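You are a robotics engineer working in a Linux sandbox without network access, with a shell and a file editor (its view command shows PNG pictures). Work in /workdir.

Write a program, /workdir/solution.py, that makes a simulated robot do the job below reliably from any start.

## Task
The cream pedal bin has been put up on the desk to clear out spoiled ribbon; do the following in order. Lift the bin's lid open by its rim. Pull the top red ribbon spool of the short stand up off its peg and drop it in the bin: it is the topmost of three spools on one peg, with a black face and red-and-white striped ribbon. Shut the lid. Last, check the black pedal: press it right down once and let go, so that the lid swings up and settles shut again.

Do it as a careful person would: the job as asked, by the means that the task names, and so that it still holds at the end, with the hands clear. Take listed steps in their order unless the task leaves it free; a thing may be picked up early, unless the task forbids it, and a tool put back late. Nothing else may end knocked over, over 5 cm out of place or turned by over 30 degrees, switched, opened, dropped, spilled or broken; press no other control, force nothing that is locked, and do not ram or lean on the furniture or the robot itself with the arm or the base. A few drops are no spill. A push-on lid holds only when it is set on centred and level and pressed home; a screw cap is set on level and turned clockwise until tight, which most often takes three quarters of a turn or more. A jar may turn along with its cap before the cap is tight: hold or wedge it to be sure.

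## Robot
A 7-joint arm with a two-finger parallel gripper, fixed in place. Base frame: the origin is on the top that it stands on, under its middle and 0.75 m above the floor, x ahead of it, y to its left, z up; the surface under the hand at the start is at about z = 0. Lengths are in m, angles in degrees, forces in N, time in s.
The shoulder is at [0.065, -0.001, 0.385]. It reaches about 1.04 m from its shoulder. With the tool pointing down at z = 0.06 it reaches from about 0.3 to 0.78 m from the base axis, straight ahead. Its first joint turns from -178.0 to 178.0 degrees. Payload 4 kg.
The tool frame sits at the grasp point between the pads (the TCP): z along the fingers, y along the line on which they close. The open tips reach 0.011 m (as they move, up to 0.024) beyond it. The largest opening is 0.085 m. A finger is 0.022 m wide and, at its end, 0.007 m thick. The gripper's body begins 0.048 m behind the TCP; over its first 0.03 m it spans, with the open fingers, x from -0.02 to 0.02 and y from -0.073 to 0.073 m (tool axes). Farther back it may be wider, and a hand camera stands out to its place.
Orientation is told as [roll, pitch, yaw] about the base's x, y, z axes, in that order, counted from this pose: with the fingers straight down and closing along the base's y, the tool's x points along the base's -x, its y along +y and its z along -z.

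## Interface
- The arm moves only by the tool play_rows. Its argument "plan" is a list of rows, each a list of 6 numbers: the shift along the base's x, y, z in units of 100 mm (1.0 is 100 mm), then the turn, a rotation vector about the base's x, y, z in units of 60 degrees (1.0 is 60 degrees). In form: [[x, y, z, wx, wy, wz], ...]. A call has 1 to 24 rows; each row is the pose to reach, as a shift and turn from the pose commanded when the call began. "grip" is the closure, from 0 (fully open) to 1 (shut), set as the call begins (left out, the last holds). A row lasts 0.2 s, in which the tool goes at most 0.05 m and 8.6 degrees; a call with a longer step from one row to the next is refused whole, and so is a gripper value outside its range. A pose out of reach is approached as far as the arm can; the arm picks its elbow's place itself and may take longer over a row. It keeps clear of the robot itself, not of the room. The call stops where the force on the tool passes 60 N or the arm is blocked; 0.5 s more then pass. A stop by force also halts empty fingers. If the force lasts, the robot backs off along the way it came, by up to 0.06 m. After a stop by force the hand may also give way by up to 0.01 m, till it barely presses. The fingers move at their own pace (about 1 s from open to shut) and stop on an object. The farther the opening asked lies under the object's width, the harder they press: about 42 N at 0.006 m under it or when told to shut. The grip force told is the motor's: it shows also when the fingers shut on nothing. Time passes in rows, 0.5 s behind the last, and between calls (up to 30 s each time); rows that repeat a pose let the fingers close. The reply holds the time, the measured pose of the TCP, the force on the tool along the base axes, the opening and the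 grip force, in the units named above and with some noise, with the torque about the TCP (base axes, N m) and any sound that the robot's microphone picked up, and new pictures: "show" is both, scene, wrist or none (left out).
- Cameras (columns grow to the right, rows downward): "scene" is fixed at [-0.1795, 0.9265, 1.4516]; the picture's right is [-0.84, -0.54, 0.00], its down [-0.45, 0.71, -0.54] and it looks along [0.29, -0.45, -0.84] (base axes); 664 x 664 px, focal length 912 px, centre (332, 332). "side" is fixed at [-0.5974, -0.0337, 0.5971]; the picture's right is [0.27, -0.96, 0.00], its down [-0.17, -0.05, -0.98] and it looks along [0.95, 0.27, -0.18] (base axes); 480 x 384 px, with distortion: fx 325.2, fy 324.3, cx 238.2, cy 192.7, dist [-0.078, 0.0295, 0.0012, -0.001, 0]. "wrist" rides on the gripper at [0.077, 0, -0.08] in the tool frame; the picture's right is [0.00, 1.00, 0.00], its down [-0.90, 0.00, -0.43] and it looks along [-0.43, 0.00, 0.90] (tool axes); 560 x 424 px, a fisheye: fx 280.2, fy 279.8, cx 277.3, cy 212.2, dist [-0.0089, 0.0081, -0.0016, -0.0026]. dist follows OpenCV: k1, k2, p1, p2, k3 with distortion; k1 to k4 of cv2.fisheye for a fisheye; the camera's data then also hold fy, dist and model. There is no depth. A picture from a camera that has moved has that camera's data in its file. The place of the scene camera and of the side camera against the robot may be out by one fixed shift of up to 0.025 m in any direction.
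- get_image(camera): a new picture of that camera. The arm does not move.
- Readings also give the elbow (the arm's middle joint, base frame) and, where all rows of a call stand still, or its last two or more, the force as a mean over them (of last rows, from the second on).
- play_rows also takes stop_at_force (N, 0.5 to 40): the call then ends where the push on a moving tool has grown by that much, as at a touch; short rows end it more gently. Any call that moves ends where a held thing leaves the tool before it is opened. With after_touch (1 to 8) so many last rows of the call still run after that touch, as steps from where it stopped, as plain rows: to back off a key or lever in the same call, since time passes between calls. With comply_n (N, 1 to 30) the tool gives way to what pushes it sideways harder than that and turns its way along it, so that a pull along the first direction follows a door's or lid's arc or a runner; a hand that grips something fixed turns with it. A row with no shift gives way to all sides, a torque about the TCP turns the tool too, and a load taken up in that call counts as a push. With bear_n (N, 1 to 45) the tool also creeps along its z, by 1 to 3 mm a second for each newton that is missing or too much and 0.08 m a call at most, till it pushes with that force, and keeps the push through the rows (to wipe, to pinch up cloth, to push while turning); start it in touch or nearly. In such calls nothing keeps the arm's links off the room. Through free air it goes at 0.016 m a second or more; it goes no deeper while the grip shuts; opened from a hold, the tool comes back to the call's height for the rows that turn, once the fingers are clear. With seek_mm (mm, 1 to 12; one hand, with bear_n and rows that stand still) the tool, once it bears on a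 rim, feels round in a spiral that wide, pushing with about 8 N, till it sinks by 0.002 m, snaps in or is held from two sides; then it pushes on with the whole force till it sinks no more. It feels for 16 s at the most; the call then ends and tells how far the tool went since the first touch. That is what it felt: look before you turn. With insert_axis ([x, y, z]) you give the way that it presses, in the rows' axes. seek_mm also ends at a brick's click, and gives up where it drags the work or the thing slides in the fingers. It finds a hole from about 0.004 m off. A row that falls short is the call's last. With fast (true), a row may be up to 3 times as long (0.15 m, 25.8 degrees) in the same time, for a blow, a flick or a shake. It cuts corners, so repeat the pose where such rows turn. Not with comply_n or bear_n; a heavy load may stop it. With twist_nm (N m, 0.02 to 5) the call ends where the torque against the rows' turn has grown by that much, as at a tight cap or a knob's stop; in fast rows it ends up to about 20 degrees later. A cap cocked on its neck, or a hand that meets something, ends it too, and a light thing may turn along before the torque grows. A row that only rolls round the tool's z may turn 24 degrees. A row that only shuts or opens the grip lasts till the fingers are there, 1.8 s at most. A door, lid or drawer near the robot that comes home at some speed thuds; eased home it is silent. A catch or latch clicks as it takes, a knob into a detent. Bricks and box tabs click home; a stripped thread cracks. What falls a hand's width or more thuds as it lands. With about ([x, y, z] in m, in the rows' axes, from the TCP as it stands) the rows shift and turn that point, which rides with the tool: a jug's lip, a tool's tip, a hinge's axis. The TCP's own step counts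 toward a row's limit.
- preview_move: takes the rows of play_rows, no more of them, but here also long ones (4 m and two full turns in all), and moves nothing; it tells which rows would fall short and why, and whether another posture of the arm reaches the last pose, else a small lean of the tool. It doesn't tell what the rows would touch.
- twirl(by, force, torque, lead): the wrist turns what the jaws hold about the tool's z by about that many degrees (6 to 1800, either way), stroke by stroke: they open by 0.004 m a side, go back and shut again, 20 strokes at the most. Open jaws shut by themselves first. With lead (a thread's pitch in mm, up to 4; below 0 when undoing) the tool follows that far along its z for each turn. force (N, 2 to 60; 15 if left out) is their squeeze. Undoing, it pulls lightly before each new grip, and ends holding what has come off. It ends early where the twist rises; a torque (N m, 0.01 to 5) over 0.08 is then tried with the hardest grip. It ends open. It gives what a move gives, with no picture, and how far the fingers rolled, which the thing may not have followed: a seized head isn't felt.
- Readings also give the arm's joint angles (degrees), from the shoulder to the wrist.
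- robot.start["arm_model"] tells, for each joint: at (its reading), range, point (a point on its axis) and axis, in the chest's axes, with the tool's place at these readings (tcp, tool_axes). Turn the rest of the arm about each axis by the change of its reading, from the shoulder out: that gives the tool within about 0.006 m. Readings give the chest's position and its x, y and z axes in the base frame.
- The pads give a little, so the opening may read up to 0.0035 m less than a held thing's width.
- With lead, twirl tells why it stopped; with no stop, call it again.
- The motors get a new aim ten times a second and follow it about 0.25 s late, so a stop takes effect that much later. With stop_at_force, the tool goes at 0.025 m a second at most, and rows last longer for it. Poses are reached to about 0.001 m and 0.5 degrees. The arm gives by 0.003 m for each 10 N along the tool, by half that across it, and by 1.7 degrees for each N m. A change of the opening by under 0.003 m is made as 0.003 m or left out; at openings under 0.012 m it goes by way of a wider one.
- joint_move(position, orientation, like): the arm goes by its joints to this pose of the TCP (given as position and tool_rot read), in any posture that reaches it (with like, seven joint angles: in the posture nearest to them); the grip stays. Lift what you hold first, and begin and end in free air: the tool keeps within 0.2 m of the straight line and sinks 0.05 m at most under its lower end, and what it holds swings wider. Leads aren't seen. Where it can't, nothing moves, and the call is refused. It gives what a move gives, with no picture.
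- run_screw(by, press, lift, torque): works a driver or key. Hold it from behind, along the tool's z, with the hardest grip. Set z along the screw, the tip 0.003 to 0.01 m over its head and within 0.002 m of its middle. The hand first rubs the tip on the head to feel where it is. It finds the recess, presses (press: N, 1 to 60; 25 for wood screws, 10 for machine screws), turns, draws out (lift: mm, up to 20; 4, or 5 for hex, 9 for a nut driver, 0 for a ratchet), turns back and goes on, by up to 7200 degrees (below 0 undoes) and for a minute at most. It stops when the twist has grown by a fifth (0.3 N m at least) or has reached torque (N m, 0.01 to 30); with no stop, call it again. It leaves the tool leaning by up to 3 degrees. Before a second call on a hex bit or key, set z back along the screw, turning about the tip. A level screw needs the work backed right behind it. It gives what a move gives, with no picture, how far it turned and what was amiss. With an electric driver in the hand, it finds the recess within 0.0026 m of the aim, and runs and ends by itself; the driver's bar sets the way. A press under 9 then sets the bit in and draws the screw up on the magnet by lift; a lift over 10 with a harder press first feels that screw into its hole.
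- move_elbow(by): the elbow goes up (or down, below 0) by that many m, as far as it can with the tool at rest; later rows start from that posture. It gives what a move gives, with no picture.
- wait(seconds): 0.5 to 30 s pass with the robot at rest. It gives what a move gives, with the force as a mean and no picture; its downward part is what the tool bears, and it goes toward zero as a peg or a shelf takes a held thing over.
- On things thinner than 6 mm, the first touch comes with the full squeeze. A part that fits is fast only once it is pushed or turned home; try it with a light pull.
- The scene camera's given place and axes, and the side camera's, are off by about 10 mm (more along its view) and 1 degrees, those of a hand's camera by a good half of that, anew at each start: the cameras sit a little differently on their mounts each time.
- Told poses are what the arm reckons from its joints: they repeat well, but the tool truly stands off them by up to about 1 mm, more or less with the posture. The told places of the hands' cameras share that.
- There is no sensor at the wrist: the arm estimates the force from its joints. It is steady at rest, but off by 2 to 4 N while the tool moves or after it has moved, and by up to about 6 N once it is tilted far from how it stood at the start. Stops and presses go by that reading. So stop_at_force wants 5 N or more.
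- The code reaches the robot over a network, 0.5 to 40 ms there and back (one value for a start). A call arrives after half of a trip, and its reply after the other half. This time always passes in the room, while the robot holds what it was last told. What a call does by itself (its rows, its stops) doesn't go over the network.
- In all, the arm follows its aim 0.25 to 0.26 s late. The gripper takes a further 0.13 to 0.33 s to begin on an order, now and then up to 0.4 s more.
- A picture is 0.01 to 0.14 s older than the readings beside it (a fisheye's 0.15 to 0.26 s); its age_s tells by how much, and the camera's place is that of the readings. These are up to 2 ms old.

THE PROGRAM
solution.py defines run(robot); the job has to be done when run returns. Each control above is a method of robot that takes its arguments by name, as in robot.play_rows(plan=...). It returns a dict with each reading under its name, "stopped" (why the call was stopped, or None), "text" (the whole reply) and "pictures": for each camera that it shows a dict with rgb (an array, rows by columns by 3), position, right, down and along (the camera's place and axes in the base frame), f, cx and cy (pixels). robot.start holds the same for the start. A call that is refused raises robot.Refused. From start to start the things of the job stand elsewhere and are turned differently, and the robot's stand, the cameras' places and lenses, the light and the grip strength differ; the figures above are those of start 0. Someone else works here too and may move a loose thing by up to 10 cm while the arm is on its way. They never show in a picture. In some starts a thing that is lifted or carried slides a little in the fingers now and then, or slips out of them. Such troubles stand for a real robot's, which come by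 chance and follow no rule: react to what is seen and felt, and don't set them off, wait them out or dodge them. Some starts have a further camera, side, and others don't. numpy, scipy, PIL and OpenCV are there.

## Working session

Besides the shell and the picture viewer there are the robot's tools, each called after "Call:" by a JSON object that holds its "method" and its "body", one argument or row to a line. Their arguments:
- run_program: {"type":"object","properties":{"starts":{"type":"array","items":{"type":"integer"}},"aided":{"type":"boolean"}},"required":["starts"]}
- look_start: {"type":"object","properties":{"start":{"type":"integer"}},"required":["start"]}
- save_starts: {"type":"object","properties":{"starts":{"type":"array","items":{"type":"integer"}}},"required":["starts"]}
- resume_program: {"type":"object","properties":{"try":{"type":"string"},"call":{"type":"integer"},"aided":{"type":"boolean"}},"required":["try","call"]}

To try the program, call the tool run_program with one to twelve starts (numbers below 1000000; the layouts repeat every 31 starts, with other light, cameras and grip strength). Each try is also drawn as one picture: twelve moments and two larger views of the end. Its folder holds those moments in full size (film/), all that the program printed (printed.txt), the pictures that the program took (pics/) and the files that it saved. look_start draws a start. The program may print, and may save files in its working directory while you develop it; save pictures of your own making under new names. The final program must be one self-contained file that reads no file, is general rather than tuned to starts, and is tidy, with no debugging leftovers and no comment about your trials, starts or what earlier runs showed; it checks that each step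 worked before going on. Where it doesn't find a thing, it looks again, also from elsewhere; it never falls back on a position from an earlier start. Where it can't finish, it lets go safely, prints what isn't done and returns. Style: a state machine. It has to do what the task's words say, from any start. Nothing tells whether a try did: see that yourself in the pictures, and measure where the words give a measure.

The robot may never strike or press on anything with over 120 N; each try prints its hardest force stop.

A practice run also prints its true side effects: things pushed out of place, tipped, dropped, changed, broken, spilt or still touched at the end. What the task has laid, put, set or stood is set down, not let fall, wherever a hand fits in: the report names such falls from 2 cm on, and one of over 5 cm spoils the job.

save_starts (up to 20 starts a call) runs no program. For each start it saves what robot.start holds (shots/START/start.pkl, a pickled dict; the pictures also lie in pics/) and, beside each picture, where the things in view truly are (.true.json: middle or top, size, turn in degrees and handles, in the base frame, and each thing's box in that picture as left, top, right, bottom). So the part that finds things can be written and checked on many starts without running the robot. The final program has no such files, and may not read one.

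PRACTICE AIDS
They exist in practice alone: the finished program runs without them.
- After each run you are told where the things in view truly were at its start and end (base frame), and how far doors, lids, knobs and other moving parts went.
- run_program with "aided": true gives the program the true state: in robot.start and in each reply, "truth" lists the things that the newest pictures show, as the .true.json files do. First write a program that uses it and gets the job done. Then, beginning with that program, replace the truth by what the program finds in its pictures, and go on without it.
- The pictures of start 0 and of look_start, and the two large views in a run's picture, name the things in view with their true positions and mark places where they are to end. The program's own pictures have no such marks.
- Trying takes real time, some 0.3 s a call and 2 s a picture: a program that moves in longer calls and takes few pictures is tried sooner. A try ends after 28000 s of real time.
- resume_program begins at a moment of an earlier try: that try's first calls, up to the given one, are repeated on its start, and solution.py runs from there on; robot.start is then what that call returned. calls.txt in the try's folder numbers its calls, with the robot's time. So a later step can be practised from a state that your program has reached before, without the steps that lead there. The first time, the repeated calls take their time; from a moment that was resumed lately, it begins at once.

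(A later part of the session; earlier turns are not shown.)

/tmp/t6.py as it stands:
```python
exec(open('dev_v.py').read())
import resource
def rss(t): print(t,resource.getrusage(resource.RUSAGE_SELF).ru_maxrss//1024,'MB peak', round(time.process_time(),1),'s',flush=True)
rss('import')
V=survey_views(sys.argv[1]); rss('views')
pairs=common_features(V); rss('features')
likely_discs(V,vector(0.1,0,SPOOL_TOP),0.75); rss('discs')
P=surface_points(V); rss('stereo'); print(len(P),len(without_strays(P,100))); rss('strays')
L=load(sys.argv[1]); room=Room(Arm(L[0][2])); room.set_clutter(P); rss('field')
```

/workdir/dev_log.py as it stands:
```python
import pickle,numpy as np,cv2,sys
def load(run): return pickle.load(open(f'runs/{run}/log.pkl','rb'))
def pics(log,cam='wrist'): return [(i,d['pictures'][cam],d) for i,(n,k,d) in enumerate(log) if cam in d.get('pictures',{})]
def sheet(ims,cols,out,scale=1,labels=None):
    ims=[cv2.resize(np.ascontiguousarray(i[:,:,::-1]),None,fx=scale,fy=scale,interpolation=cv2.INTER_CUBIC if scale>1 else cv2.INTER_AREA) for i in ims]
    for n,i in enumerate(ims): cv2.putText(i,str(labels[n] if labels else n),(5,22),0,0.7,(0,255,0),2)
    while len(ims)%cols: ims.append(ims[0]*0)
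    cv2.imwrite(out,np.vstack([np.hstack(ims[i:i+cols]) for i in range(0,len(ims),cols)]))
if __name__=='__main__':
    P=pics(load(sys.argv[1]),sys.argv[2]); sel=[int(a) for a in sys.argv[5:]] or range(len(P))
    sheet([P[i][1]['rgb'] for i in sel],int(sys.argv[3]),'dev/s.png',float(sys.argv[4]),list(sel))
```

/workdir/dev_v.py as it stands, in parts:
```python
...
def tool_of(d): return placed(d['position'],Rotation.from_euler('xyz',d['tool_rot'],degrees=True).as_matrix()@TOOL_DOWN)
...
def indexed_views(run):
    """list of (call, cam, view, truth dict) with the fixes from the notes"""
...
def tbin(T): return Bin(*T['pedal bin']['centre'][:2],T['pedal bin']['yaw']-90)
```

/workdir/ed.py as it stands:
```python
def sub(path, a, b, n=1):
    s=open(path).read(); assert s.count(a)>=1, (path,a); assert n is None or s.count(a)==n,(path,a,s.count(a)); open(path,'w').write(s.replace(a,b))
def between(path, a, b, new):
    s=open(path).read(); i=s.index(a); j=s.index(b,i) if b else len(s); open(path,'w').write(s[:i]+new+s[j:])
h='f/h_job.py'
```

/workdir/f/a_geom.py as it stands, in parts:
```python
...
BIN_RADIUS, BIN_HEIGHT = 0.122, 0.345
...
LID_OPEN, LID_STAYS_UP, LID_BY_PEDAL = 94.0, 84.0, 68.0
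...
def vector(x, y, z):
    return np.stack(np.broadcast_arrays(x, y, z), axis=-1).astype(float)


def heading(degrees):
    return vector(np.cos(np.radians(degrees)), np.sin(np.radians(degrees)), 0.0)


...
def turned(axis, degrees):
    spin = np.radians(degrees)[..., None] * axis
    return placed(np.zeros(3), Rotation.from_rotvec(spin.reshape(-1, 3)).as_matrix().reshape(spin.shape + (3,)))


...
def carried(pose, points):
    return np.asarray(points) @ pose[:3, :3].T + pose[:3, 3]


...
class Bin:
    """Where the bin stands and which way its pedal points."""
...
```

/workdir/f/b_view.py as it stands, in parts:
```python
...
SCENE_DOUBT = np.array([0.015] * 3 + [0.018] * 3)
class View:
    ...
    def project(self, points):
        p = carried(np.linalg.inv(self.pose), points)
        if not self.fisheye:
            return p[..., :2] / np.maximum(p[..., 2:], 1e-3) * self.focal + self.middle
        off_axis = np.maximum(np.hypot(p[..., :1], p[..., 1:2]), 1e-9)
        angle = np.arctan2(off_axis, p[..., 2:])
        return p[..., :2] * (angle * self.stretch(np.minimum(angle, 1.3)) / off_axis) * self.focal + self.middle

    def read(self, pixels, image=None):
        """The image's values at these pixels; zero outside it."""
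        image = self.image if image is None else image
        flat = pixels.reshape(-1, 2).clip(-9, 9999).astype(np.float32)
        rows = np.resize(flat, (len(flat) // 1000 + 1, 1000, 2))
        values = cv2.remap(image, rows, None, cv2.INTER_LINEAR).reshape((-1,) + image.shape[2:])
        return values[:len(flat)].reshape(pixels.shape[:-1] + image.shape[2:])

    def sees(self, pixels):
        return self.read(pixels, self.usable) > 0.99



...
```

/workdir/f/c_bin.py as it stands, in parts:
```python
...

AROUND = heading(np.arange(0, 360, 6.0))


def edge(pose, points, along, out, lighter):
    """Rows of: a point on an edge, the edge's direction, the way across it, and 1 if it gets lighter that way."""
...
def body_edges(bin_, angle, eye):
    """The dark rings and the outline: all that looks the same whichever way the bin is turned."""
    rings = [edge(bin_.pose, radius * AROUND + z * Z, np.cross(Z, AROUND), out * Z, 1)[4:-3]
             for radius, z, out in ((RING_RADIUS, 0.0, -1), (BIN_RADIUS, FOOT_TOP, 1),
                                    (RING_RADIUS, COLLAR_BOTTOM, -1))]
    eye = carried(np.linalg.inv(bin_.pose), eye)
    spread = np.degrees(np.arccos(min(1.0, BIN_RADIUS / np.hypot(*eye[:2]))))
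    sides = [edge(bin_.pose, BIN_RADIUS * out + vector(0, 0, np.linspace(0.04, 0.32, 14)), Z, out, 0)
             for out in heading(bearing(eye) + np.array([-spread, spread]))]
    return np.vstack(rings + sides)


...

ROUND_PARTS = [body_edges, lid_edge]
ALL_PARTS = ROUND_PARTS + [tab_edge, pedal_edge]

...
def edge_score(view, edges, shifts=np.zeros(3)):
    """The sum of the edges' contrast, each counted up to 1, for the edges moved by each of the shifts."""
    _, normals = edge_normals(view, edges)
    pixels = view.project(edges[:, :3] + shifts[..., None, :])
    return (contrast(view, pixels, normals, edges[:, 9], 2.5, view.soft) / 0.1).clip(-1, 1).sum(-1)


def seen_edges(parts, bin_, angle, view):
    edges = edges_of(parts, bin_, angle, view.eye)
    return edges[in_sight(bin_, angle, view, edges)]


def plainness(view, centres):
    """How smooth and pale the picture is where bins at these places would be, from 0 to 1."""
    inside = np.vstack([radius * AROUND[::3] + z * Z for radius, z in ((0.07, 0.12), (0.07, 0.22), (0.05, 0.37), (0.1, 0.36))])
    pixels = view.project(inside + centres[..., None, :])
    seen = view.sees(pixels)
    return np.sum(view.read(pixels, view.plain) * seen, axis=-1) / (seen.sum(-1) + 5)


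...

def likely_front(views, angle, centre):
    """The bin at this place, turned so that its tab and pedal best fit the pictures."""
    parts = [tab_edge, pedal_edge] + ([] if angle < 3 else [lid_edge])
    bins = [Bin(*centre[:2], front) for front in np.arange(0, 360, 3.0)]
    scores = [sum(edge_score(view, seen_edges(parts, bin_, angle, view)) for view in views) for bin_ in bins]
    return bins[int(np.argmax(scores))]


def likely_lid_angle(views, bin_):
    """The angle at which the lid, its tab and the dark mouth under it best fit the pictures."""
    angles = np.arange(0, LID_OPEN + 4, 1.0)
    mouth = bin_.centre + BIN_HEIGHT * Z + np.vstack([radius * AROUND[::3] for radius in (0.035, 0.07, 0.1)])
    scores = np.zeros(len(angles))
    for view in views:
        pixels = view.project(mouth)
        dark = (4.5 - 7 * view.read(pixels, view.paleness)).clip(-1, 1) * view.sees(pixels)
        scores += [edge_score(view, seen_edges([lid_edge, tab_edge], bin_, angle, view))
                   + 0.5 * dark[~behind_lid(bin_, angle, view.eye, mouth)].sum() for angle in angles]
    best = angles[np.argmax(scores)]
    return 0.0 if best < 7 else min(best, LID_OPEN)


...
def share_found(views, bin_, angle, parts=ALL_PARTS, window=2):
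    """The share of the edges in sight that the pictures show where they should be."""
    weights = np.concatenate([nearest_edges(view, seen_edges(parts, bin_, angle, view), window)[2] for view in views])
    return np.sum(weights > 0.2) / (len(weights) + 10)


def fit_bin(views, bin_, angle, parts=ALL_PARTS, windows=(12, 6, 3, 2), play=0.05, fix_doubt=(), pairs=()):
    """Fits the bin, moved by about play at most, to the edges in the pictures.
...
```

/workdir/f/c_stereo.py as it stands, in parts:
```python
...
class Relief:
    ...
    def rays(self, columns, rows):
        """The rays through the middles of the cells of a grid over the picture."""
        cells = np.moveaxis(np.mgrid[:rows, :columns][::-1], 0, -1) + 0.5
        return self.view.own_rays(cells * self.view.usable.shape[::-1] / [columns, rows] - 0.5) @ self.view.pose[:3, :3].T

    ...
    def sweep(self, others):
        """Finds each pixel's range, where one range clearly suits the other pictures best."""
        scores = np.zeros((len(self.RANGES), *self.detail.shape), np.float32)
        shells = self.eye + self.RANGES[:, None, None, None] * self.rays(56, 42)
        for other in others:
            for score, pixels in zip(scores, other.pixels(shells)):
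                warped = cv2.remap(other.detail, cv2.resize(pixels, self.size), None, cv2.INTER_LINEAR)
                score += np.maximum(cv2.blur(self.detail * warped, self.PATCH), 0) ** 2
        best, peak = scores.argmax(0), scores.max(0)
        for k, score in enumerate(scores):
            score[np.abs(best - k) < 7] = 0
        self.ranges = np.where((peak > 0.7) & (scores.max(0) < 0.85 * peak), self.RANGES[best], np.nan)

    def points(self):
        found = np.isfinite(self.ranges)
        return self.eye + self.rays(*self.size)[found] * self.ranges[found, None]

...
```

```bash
cd /workdir; export OMP_NUM_THREADS=1; python3 - <<'E'
from ed import *
between('f/c_stereo.py','        scores = np.zeros((len(self.RANGES)','    def points(self)','''        rays = self.rays(56, 42)
        scores = np.empty((*self.detail.shape, len(self.RANGES)), np.uint8)
        for k, shell in enumerate(self.RANGES):
            maps = [cv2.resize(other.pixels(self.eye + shell * rays), self.size) for other in others]
            matches = [cv2.blur(self.detail * cv2.remap(other.detail, pixels, None, cv2.INTER_LINEAR), self.PATCH)
                       for other, pixels in zip(others, maps)]
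            scores[..., k] = np.minimum(50 * sum(np.maximum(match, 0) ** 2 for match in matches), 255)
        best, peak = scores.argmax(-1), scores.max(-1)
        np.put_along_axis(scores, (best[..., None] + np.arange(-6, 7)).clip(0, len(self.RANGES) - 1), 0, axis=-1)
        self.ranges = np.where((peak >= 35) & (scores.max(-1) < 0.85 * peak), self.RANGES[best], np.nan)

''')
between('f/c_bin.py','def plainness(','def likely_front','''def likeness(view, centres, lid_open):
    """From 0 to 1, how much the picture looks like bins at these places: smooth and pale, or dark in the open mouth."""
    pixels = view.project((MOUTH if lid_open else SKIN) + centres[..., None, :])
    seen = view.sees(pixels)
    looks = (3.5 - 5 * view.read(pixels, view.paleness)).clip(0, 1) if lid_open else view.read(pixels, view.plain)
    return (np.sum(looks * seen, axis=-1) / (seen.sum(-1) + 5)) ** (1.5 if lid_open else 3)


def round_parts(lid_open):
    """The parts that look the same whichever way the bin is turned."""
    return [body_edges] if lid_open else [body_edges, lid_edge]


def likely_places(views, lid_open, around, reach):
    """Places near around where a bin fits the pictures, the best first."""
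    tile = np.arange(-8, 9) * 0.006
    shifts = vector(*np.meshgrid(tile, tile), 0.0).reshape(-1, 3)
    tiles = np.arange(-round(reach / 0.1), round(reach / 0.1) + 1) * 0.1
    found = []
    for middle in around + vector(*np.meshgrid(tiles, tiles), 0.0).reshape(-1, 3):
        if 0.3 < np.linalg.norm(middle) < 1.0:
            edges = [seen_edges(round_parts(lid_open), Bin(*middle[:2], 0.0), 0.0, view) for view in views]
            score = sum(edge_score(view, each, shifts) * likeness(view, middle + shifts, lid_open)
                        for view, each in zip(views, edges)) / (sum(map(len, edges)) + 40)
            found.append((score.max(), middle + shifts[score.argmax()]))
    return [place for _, place in sorted(found, key=lambda each: -each[0])]


''')
sub('f/c_bin.py','''AROUND = heading(np.arange(0, 360, 6.0))
''','''AROUND = heading(np.arange(0, 360, 6.0))
MOUTH = np.vstack([radius * AROUND[::3] + BIN_HEIGHT * Z for radius in (0.035, 0.07, 0.1)])
SKIN = np.vstack([radius * AROUND[::3] + z * Z for radius, z in ((0.07, 0.12), (0.07, 0.22), (0.05, 0.37), (0.1, 0.36))])
''')
sub('f/c_bin.py','''    mouth = bin_.centre + BIN_HEIGHT * Z + np.vstack([radius * AROUND[::3] for radius in (0.035, 0.07, 0.1)])
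''','''    mouth = bin_.centre + MOUTH
''')
sub('f/c_bin.py','''ROUND_PARTS = [body_edges, lid_edge]
ALL_PARTS = ROUND_PARTS + [tab_edge, pedal_edge]''','''ALL_PARTS = (body_edges, lid_edge, tab_edge, pedal_edge)''')
sub('f/c_bin.py','''    """The dark rings and the outline: all that looks the same whichever way the bin is turned."""''','''    """The body's dark rings and its outline."""''')
open('f/c_bin.py','a').write('''

def locate_bin(views, lid_open, around, reach, fix_doubt=()):
    """The bin and the angle of its lid, if the views show it near around. Tries the expected state of the lid first."""
    fix = views[0].fix
    before, found = fix.copy(), None
    for is_open, place in ((is_open, place) for is_open in (lid_open, not lid_open)
                           for place in likely_places(views, is_open, around, reach)[:6]):
        bin_ = fit_bin(views, Bin(*place[:2], 0.0), 0.0, round_parts(is_open), fix_doubt=fix_doubt)
        locate_bin.s = share_found(views, bin_, 0.0, round_parts(is_open))
        if locate_bin.s > 0.55:
            bin_ = likely_front(views, LID_OPEN - 2 if is_open else 0.0, bin_.centre)
            found = bin_, likely_lid_angle(views, bin_)
        fix[:] = before
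        if found:
            return found
    return None
''')
E
python3 /tmp/t6.py 015_start100 | tail -4
cat > /tmp/t7.py <<'E'
exec(open('dev_v.py').read())
for run in sys.argv[1:]:
    I=indexed_views(run); row=[]
    S=[x for x in I if x[1]=='scene' and x[3]['pedal bin lid']['now']>80][:3]
    for i,c,f,T in S:
        v=f(); v.fix[:]=0; B=tbin(T); t=time.time()
        r=locate_bin([v],True,np.zeros(3),1.0,SCENE_DOUBT)
        row.append('%d: none'%i if r is None else '%d: %.0fmm %.0fdeg lid %.0f s%.2f'%(i,1000*np.linalg.norm(r[0].centre-B.centre),(r[0].front-B.front+180)%360-180,r[1],locate_bin.s))
    print(run,'front %.0f'%(B.front%360),' | '.join(row),'%.0fs'%(time.time()-t),flush=True)
E
(python3 /tmp/t7.py 015_start{100,101,102,103,105,106,107} 014_start{17,20} > /tmp/a.txt 2>&1 &  python3 /tmp/t7.py 015_start{108,109,110,111} 014_start{23,4,10,11,13} > /tmp/b.txt 2>&1; wait); cat /tmp/a.txt /tmp/b.txt
```

```text
stereo 390 MB peak 43.9 s
206194 202162
strays 390 MB peak 47.2 s
field 482 MB peak 47.7 s
015_start100 front 140 67: 8mm -2deg lid 91 s0.81 | 91: 9mm -2deg lid 7 s0.79 | 107: 10mm -2deg lid 91 s0.80 1s
015_start101 front 130 68: 14mm -1deg lid 91 s0.85 | 94: 14mm -112deg lid 94 s0.85 | 111: 14mm -1deg lid 91 s0.85 1s
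015_start102 front 185 64: 18mm 1deg lid 90 s0.80 | 87: 18mm 1deg lid 92 s0.82 | 100: 18mm 1deg lid 90 s0.81 1s
015_start103 front 215 74: 36mm -5deg lid 94 s0.88 | 98: 36mm -5deg lid 94 s0.88 | 110: 36mm -5deg lid 94 s0.87 1s
015_start105 front 56 65: 23mm -2deg lid 90 s0.76 | 89: 23mm 1deg lid 85 s0.75 | 104: 23mm -2deg lid 89 s0.76 2s
015_start106 front 45 62: 20mm 0deg lid 85 s0.76 | 86: 20mm 0deg lid 86 s0.75 | 100: 20mm 0deg lid 85 s0.76 2s
015_start107 front 127 69: 36mm -1deg lid 92 s0.85 | 95: 38mm -1deg lid 91 s0.86 | 110: 37mm -1deg lid 94 s0.85 1s
014_start17 front 323 63: 26mm -5deg lid 93 s0.83 | 84: 23mm -2deg lid 92 s0.83 | 94: 27mm -5deg lid 92 s0.82 1s
014_start20 front 278 65: 51mm 1deg lid 90 s0.83 | 86: 51mm -2deg lid 89 s0.82 | 96: 53mm 1deg lid 89 s0.82 1s
015_start108 front 169 63: 37mm -1deg lid 87 s0.81 | 65: 37mm -1deg lid 87 s0.80 | 81: 38mm 2deg lid 88 s0.82 1s
015_start109 front 124 69: 33mm 2deg lid 93 s0.86 | 94: 33mm 2deg lid 94 s0.83 | 108: 33mm 2deg lid 93 s0.84 2s
015_start110 front 323 64: 28mm -2deg lid 91 s0.78 | 84: 28mm -5deg lid 90 s0.78 | 95: 26mm -2deg lid 90 s0.76 2s
015_start111 front 137 70: 22mm 1deg lid 90 s0.85 | 96: 23mm 1deg lid 0 s0.83 | 108: 22mm 1deg lid 90 s0.84 1s
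014_start23 front 275 68: 3mm -2deg lid 92 s0.82 | 87: 3mm -2deg lid 92 s0.82 | 97: 3mm -2deg lid 92 s0.82 2s
014_start4 front 196 68: 16mm -1deg lid 90 s0.90 | 92: 38mm -163deg lid 93 s0.87 | 103: 16mm -1deg lid 90 s0.89 1s
014_start10 front 215 73: 49mm -2deg lid 86 s0.86 | 97: 50mm 1deg lid 85 s0.85 | 108: 49mm -2deg lid 86 s0.86 1s
014_start11 front 35 63: 29mm -17deg lid 91 s0.83 | 85: 28mm -17deg lid 92 s0.82 | 98: 28mm -17deg lid 92 s0.83 1s
014_start13 front 45 64: 10mm 0deg lid 84 s0.76 | 88: 9mm 108deg lid 94 s0.75 | 100: 10mm 0deg lid 84 s0.76 2s
```

```bash
cd /workdir; export OMP_NUM_THREADS=1; cat > /tmp/t8.py <<'E'
exec(open('dev_v.py').read())
import glob,os
for p in sorted(glob.glob('runs/01[345]_*/log.pkl')):
    run=p.split('/')[1]; L=load(run); rel=[]
    for i,(n,k,d) in enumerate(L):
        if d.get('grasp_force',0)>10 and abs(d['finger_gap']-0.068)<0.002:
            tool=tool_of(d)
            for t in d.get('truth',[]):
                if t['name']=='ribbon spool' and np.linalg.norm(np.array(t['centre'])-tool[:3,3])<0.06: rel.append(carried(np.linalg.inv(tool),t['centre'])); gf=d['grasp_force']
    rel=np.array(rel)
    if len(rel): print(run,len(rel),(rel[0]*1000).round(),'range',(np.ptp(rel,axis=0)*1000).round(),gf)
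E
python3 /tmp/t8.py
```

```text
013_start2 7 [ 3. -0.  9.] range [28.  1. 42.] 32.9
013_start3 10 [ 2. -0. 10.] range [29.  1. 42.] 21.1
013_start5 11 [3. 0. 9.] range [28.  1. 43.] 37.1
014_start1 12 [ 3.  2. 10.] range [29.  5. 42.] 23.6
014_start10 12 [ 3. -0. 10.] range [30.  2. 42.] 28.8
014_start11 10 [5. 0. 8.] range [30.  1. 42.] 22.8
014_start13 11 [ 4. -0. 10.] range [16.  1. 21.] 19.5
014_start17 11 [ 2. -1. 10.] range [29.  1. 42.] 28.8
014_start20 11 [ 3. -0.  9.] range [30.  2. 42.] 39.4
014_start23 10 [ 4. -1.  9.] range [29.  1. 42.] 31.8
014_start4 12 [ 4. -2.  9.] range [31.  5. 42.] 36.6
014_start6 14 [5. 0. 8.] range [33.  1. 39.] 37.8
014_start8 11 [4. 0. 8.] range [30.  1. 41.] 29.7
015_start100 13 [ 3. -0. 10.] range [29.  2. 43.] 32.1
015_start101 14 [ 3.  1. 10.] range [28.  1. 43.] 35.6
015_start102 11 [3. 1. 8.] range [32.  1. 40.] 25.5
015_start103 13 [ 5. -0.  8.] range [28.  1. 43.] 21.1
015_start105 13 [5. 1. 8.] range [31.  1. 41.] 37.2
015_start106 8 [4. 1. 9.] range [27.  1. 43.] 38.7
015_start107 15 [ 2.  1. 10.] range [28.  1. 43.] 19.8
015_start109 13 [ 2. -1. 11.] range [14.  2. 22.] 36.6
015_start110 12 [4. 0. 9.] range [29.  1. 42.] 20.3
015_start111 12 [ 5. -1.  9.] range [30.  2. 42.] 23.2
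```

```bash
cd /workdir; export OMP_NUM_THREADS=1; cat > /tmp/t8.py <<'E'
exec(open('dev_v.py').read())
for run in ('015_start100','015_start109'):
    L=load(run)
    for i,(n,k,d) in enumerate(L):
        if d.get('grasp_force',0)>10 and abs(d['finger_gap']-0.068)<0.002:
            tool=tool_of(d)
            for t in d.get('truth',[]):
                if t['name']=='ribbon spool': print(i,n,d['position'],d['tool_rot'],t['centre'],t['tilt'],(1000*carried(np.linalg.inv(tool),t['centre'])).round(),d['grasp_force'])
E
python3 /tmp/t8.py
```

```text
81 play_rows [0.6038, -0.0357, 0.0809] [0.3, -34.9, 45.6] [0.606, -0.034, 0.071] 0 [ 3. -0. 10.] 35.9
81 play_rows [0.6038, -0.0357, 0.0809] [0.3, -34.9, 45.6] [0.606, -0.034, 0.046] 0 [18. -1. 30.] 35.9
81 play_rows [0.6038, -0.0357, 0.0809] [0.3, -34.9, 45.6] [0.606, -0.035, 0.021] 0 [33. -1. 50.] 35.9
81 play_rows [0.6038, -0.0357, 0.0809] [0.3, -34.9, 45.6] [0.724, 0.11, 0.043] 0 [-133.   15.  139.] 35.9
81 play_rows [0.6038, -0.0357, 0.0809] [0.3, -34.9, 45.6] [0.724, 0.111, 0.02] 0 [-120.   16.  158.] 35.9
82 play_rows [0.5381, -0.1032, 0.2397] [0.1, -35.1, 45.9] [0.54, -0.102, 0.23] 0 [ 4. -1.  9.] 35.2
82 play_rows [0.5381, -0.1032, 0.2397] [0.1, -35.1, 45.9] [0.605, -0.034, 0.046] 0 [ 33.  -0. 214.] 35.2
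82 play_rows [0.5381, -0.1032, 0.2397] [0.1, -35.1, 45.9] [0.606, -0.034, 0.021] 0 [ 46.  -1. 235.] 35.2
83 play_rows [0.4494, -0.1758, 0.4385] [-0.5, -35.2, 46.2] [0.451, -0.175, 0.429] 0 [ 4. -1.  9.] 33.9
84 play_rows [0.4202, -0.2001, 0.5064] [0.3, -34.9, 45.8] [0.421, -0.199, 0.497] 0 [4. 0. 8.] 34.2
85 play_rows [0.4204, -0.2, 0.506] [0.4, -35.0, 45.8] [0.421, -0.199, 0.497] 0 [4. 0. 8.] 35.0
86 joint_move [0.4675, -0.028, 0.573] [-16.1, -0.7, 137.4] [0.472, -0.029, 0.565] 38 [ 4. -0.  8.] 34.4
87 joint_move [0.4355, 0.1388, 0.6825] [11.0, 18.8, -137.3] [0.442, 0.142, 0.676] 55 [4. 0. 9.] 34.3
88 joint_move [0.3202, 0.5386, 0.7758] [33.2, 34.4, -58.2] [0.32, 0.547, 0.772] 76 [ 4. -0.  8.] 34.2
89 joint_move [0.2269, 0.5857, 0.4445] [0.3, 0.0, -78.4] [0.226, 0.592, 0.437] 35 [6. 0. 8.] 32.0
90 wait [0.2272, 0.5862, 0.4444] [-0.1, -0.2, -78.4] [0.226, 0.592, 0.436] 35 [6. 0. 8.] 32.6
93 play_rows [0.2298, 0.5843, 0.3248] [0.3, -0.2, -78.9] [0.229, 0.59, 0.317] 35 [6. 0. 8.] 32.1
83 play_rows [0.602, -0.0363, 0.0813] [0.2, -34.9, 42.2] [0.606, -0.034, 0.071] 0 [ 2. -1. 11.] 36.7
83 play_rows [0.602, -0.0363, 0.0813] [0.2, -34.9, 42.2] [0.606, -0.034, 0.046] 0 [16. -1. 32.] 36.7
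83 play_rows [0.602, -0.0363, 0.0813] [0.2, -34.9, 42.2] [0.606, -0.034, 0.021] 0 [31. -1. 52.] 36.7
83 play_rows [0.602, -0.0363, 0.0813] [0.2, -34.9, 42.2] [0.724, 0.11, 0.043] 0 [-133.   26.  139.] 36.7
83 play_rows [0.602, -0.0363, 0.0813] [0.2, -34.9, 42.2] [0.724, 0.11, 0.02] 0 [-120.   26.  158.] 36.7
84 play_rows [0.5275, -0.0996, 0.2317] [0.0, -33.9, 42.6] [0.53, -0.097, 0.222] 1 [ 2.  0. 10.] 35.8
84 play_rows [0.5275, -0.0996, 0.2317] [0.0, -33.9, 42.6] [0.605, -0.034, 0.046] 0 [ 19.  -4. 211.] 35.8
84 play_rows [0.5275, -0.0996, 0.2317] [0.0, -33.9, 42.6] [0.605, -0.034, 0.021] 0 [ 33.  -4. 231.] 35.8
85 play_rows [0.4828, -0.0611, 0.4298] [-0.4, -34.6, 43.2] [0.485, -0.059, 0.42] 1 [ 3.  0. 10.] 36.2
86 play_rows [0.4637, -0.0462, 0.5055] [0.7, -34.8, 42.0] [0.465, -0.044, 0.495] 0 [ 4.  1. 10.] 36.0
87 play_rows [0.4637, -0.046, 0.5049] [0.8, -34.7, 42.0] [0.465, -0.044, 0.494] 0 [ 4.  0. 10.] 36.4
88 joint_move [0.4597, 0.1458, 0.5186] [2.6, -33.7, 71.0] [0.459, 0.149, 0.508] 2 [ 4.  1. 10.] 36.3
89 joint_move [0.4517, 0.3014, 0.523] [1.7, -33.1, 82.2] [0.451, 0.304, 0.513] 2 [ 3.  1. 10.] 35.8
90 joint_move [0.5218, 0.4995, 0.807] [-66.0, 12.7, 133.8] [0.533, 0.502, 0.804] 79 [ 5. -0. 11.] 36.4
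91 joint_move [0.2217, 0.696, 0.5713] [-37.6, 13.4, -174.9] [0.227, 0.702, 0.565] 60 [4. 0. 9.] 36.4
92 joint_move [0.2988, 0.6813, 0.4509] [-18.1, 24.6, -179.0] [0.307, 0.684, 0.444] 62 [ 5.  1. 10.] 35.7
93 wait [0.2988, 0.6813, 0.451] [-18.1, 24.6, -179.0] [0.307, 0.684, 0.444] 62 [ 5.  1. 10.] 36.2
96 play_rows [0.2971, 0.6821, 0.3296] [-17.8, 25.1, -178.8] [0.306, 0.685, 0.323] 63 [ 5.  0. 10.] 36.6
```

```bash
cd /workdir; export OMP_NUM_THREADS=1; cat > dev_slide.py <<'E'
exec(open('dev_v.py').read())
import glob,os
out=[]
for p in sorted(glob.glob(f'runs/{sys.argv[1]}_*/log.pkl')):
    run=p.split('/')[1]; L=load(run); rel=[]; top=0
    for i,(n,k,d) in enumerate(L):
        if d.get('grasp_force',0)>10 and abs(d['finger_gap']-0.068)<0.002:
            tool=tool_of(d); c=[carried(np.linalg.inv(tool),t['centre']) for t in d.get('truth',[]) if t['name']=='ribbon spool']; top=max(top,tool[2,3])
            if c:
                c=min(c,key=np.linalg.norm)
                if np.linalg.norm(c)<0.05: rel.append(c)
    if len(rel): out.append('%s %s top %.2f'%(run[9:],(np.ptp(rel,axis=0)*1000).round(),top))
print('; '.join(out))
E
python3 dev_slide.py '01[345]'
```

```text
2 [1. 1. 1.] top 0.51; 3 [1. 1. 1.] top 0.52; 5 [1. 1. 1.] top 0.52; 1 [1. 5. 2.] top 0.64; 10 [1. 1. 1.] top 0.53; 11 [2. 1. 1.] top 0.62; 13 [1. 1. 1.] top 0.53; 17 [1. 1. 1.] top 0.51; 20 [2. 1. 1.] top 0.54; 23 [1. 1. 1.] top 0.54; 4 [3. 4. 1.] top 0.51; 6 [1. 1. 1.] top 0.78; 8 [1. 1. 1.] top 0.88; 100 [3. 1. 2.] top 0.78; 101 [1. 1. 1.] top 0.70; 102 [1. 1. 1.] top 0.51; 103 [2. 1. 1.] top 0.52; 105 [2. 1. 1.] top 0.53; 106 [1. 1. 1.] top 0.51; 107 [1. 1. 2.] top 0.82; 109 [3. 2. 2.] top 0.81; 110 [3. 1. 1.] top 0.52; 111 [1. 2. 2.] top 0.67
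```

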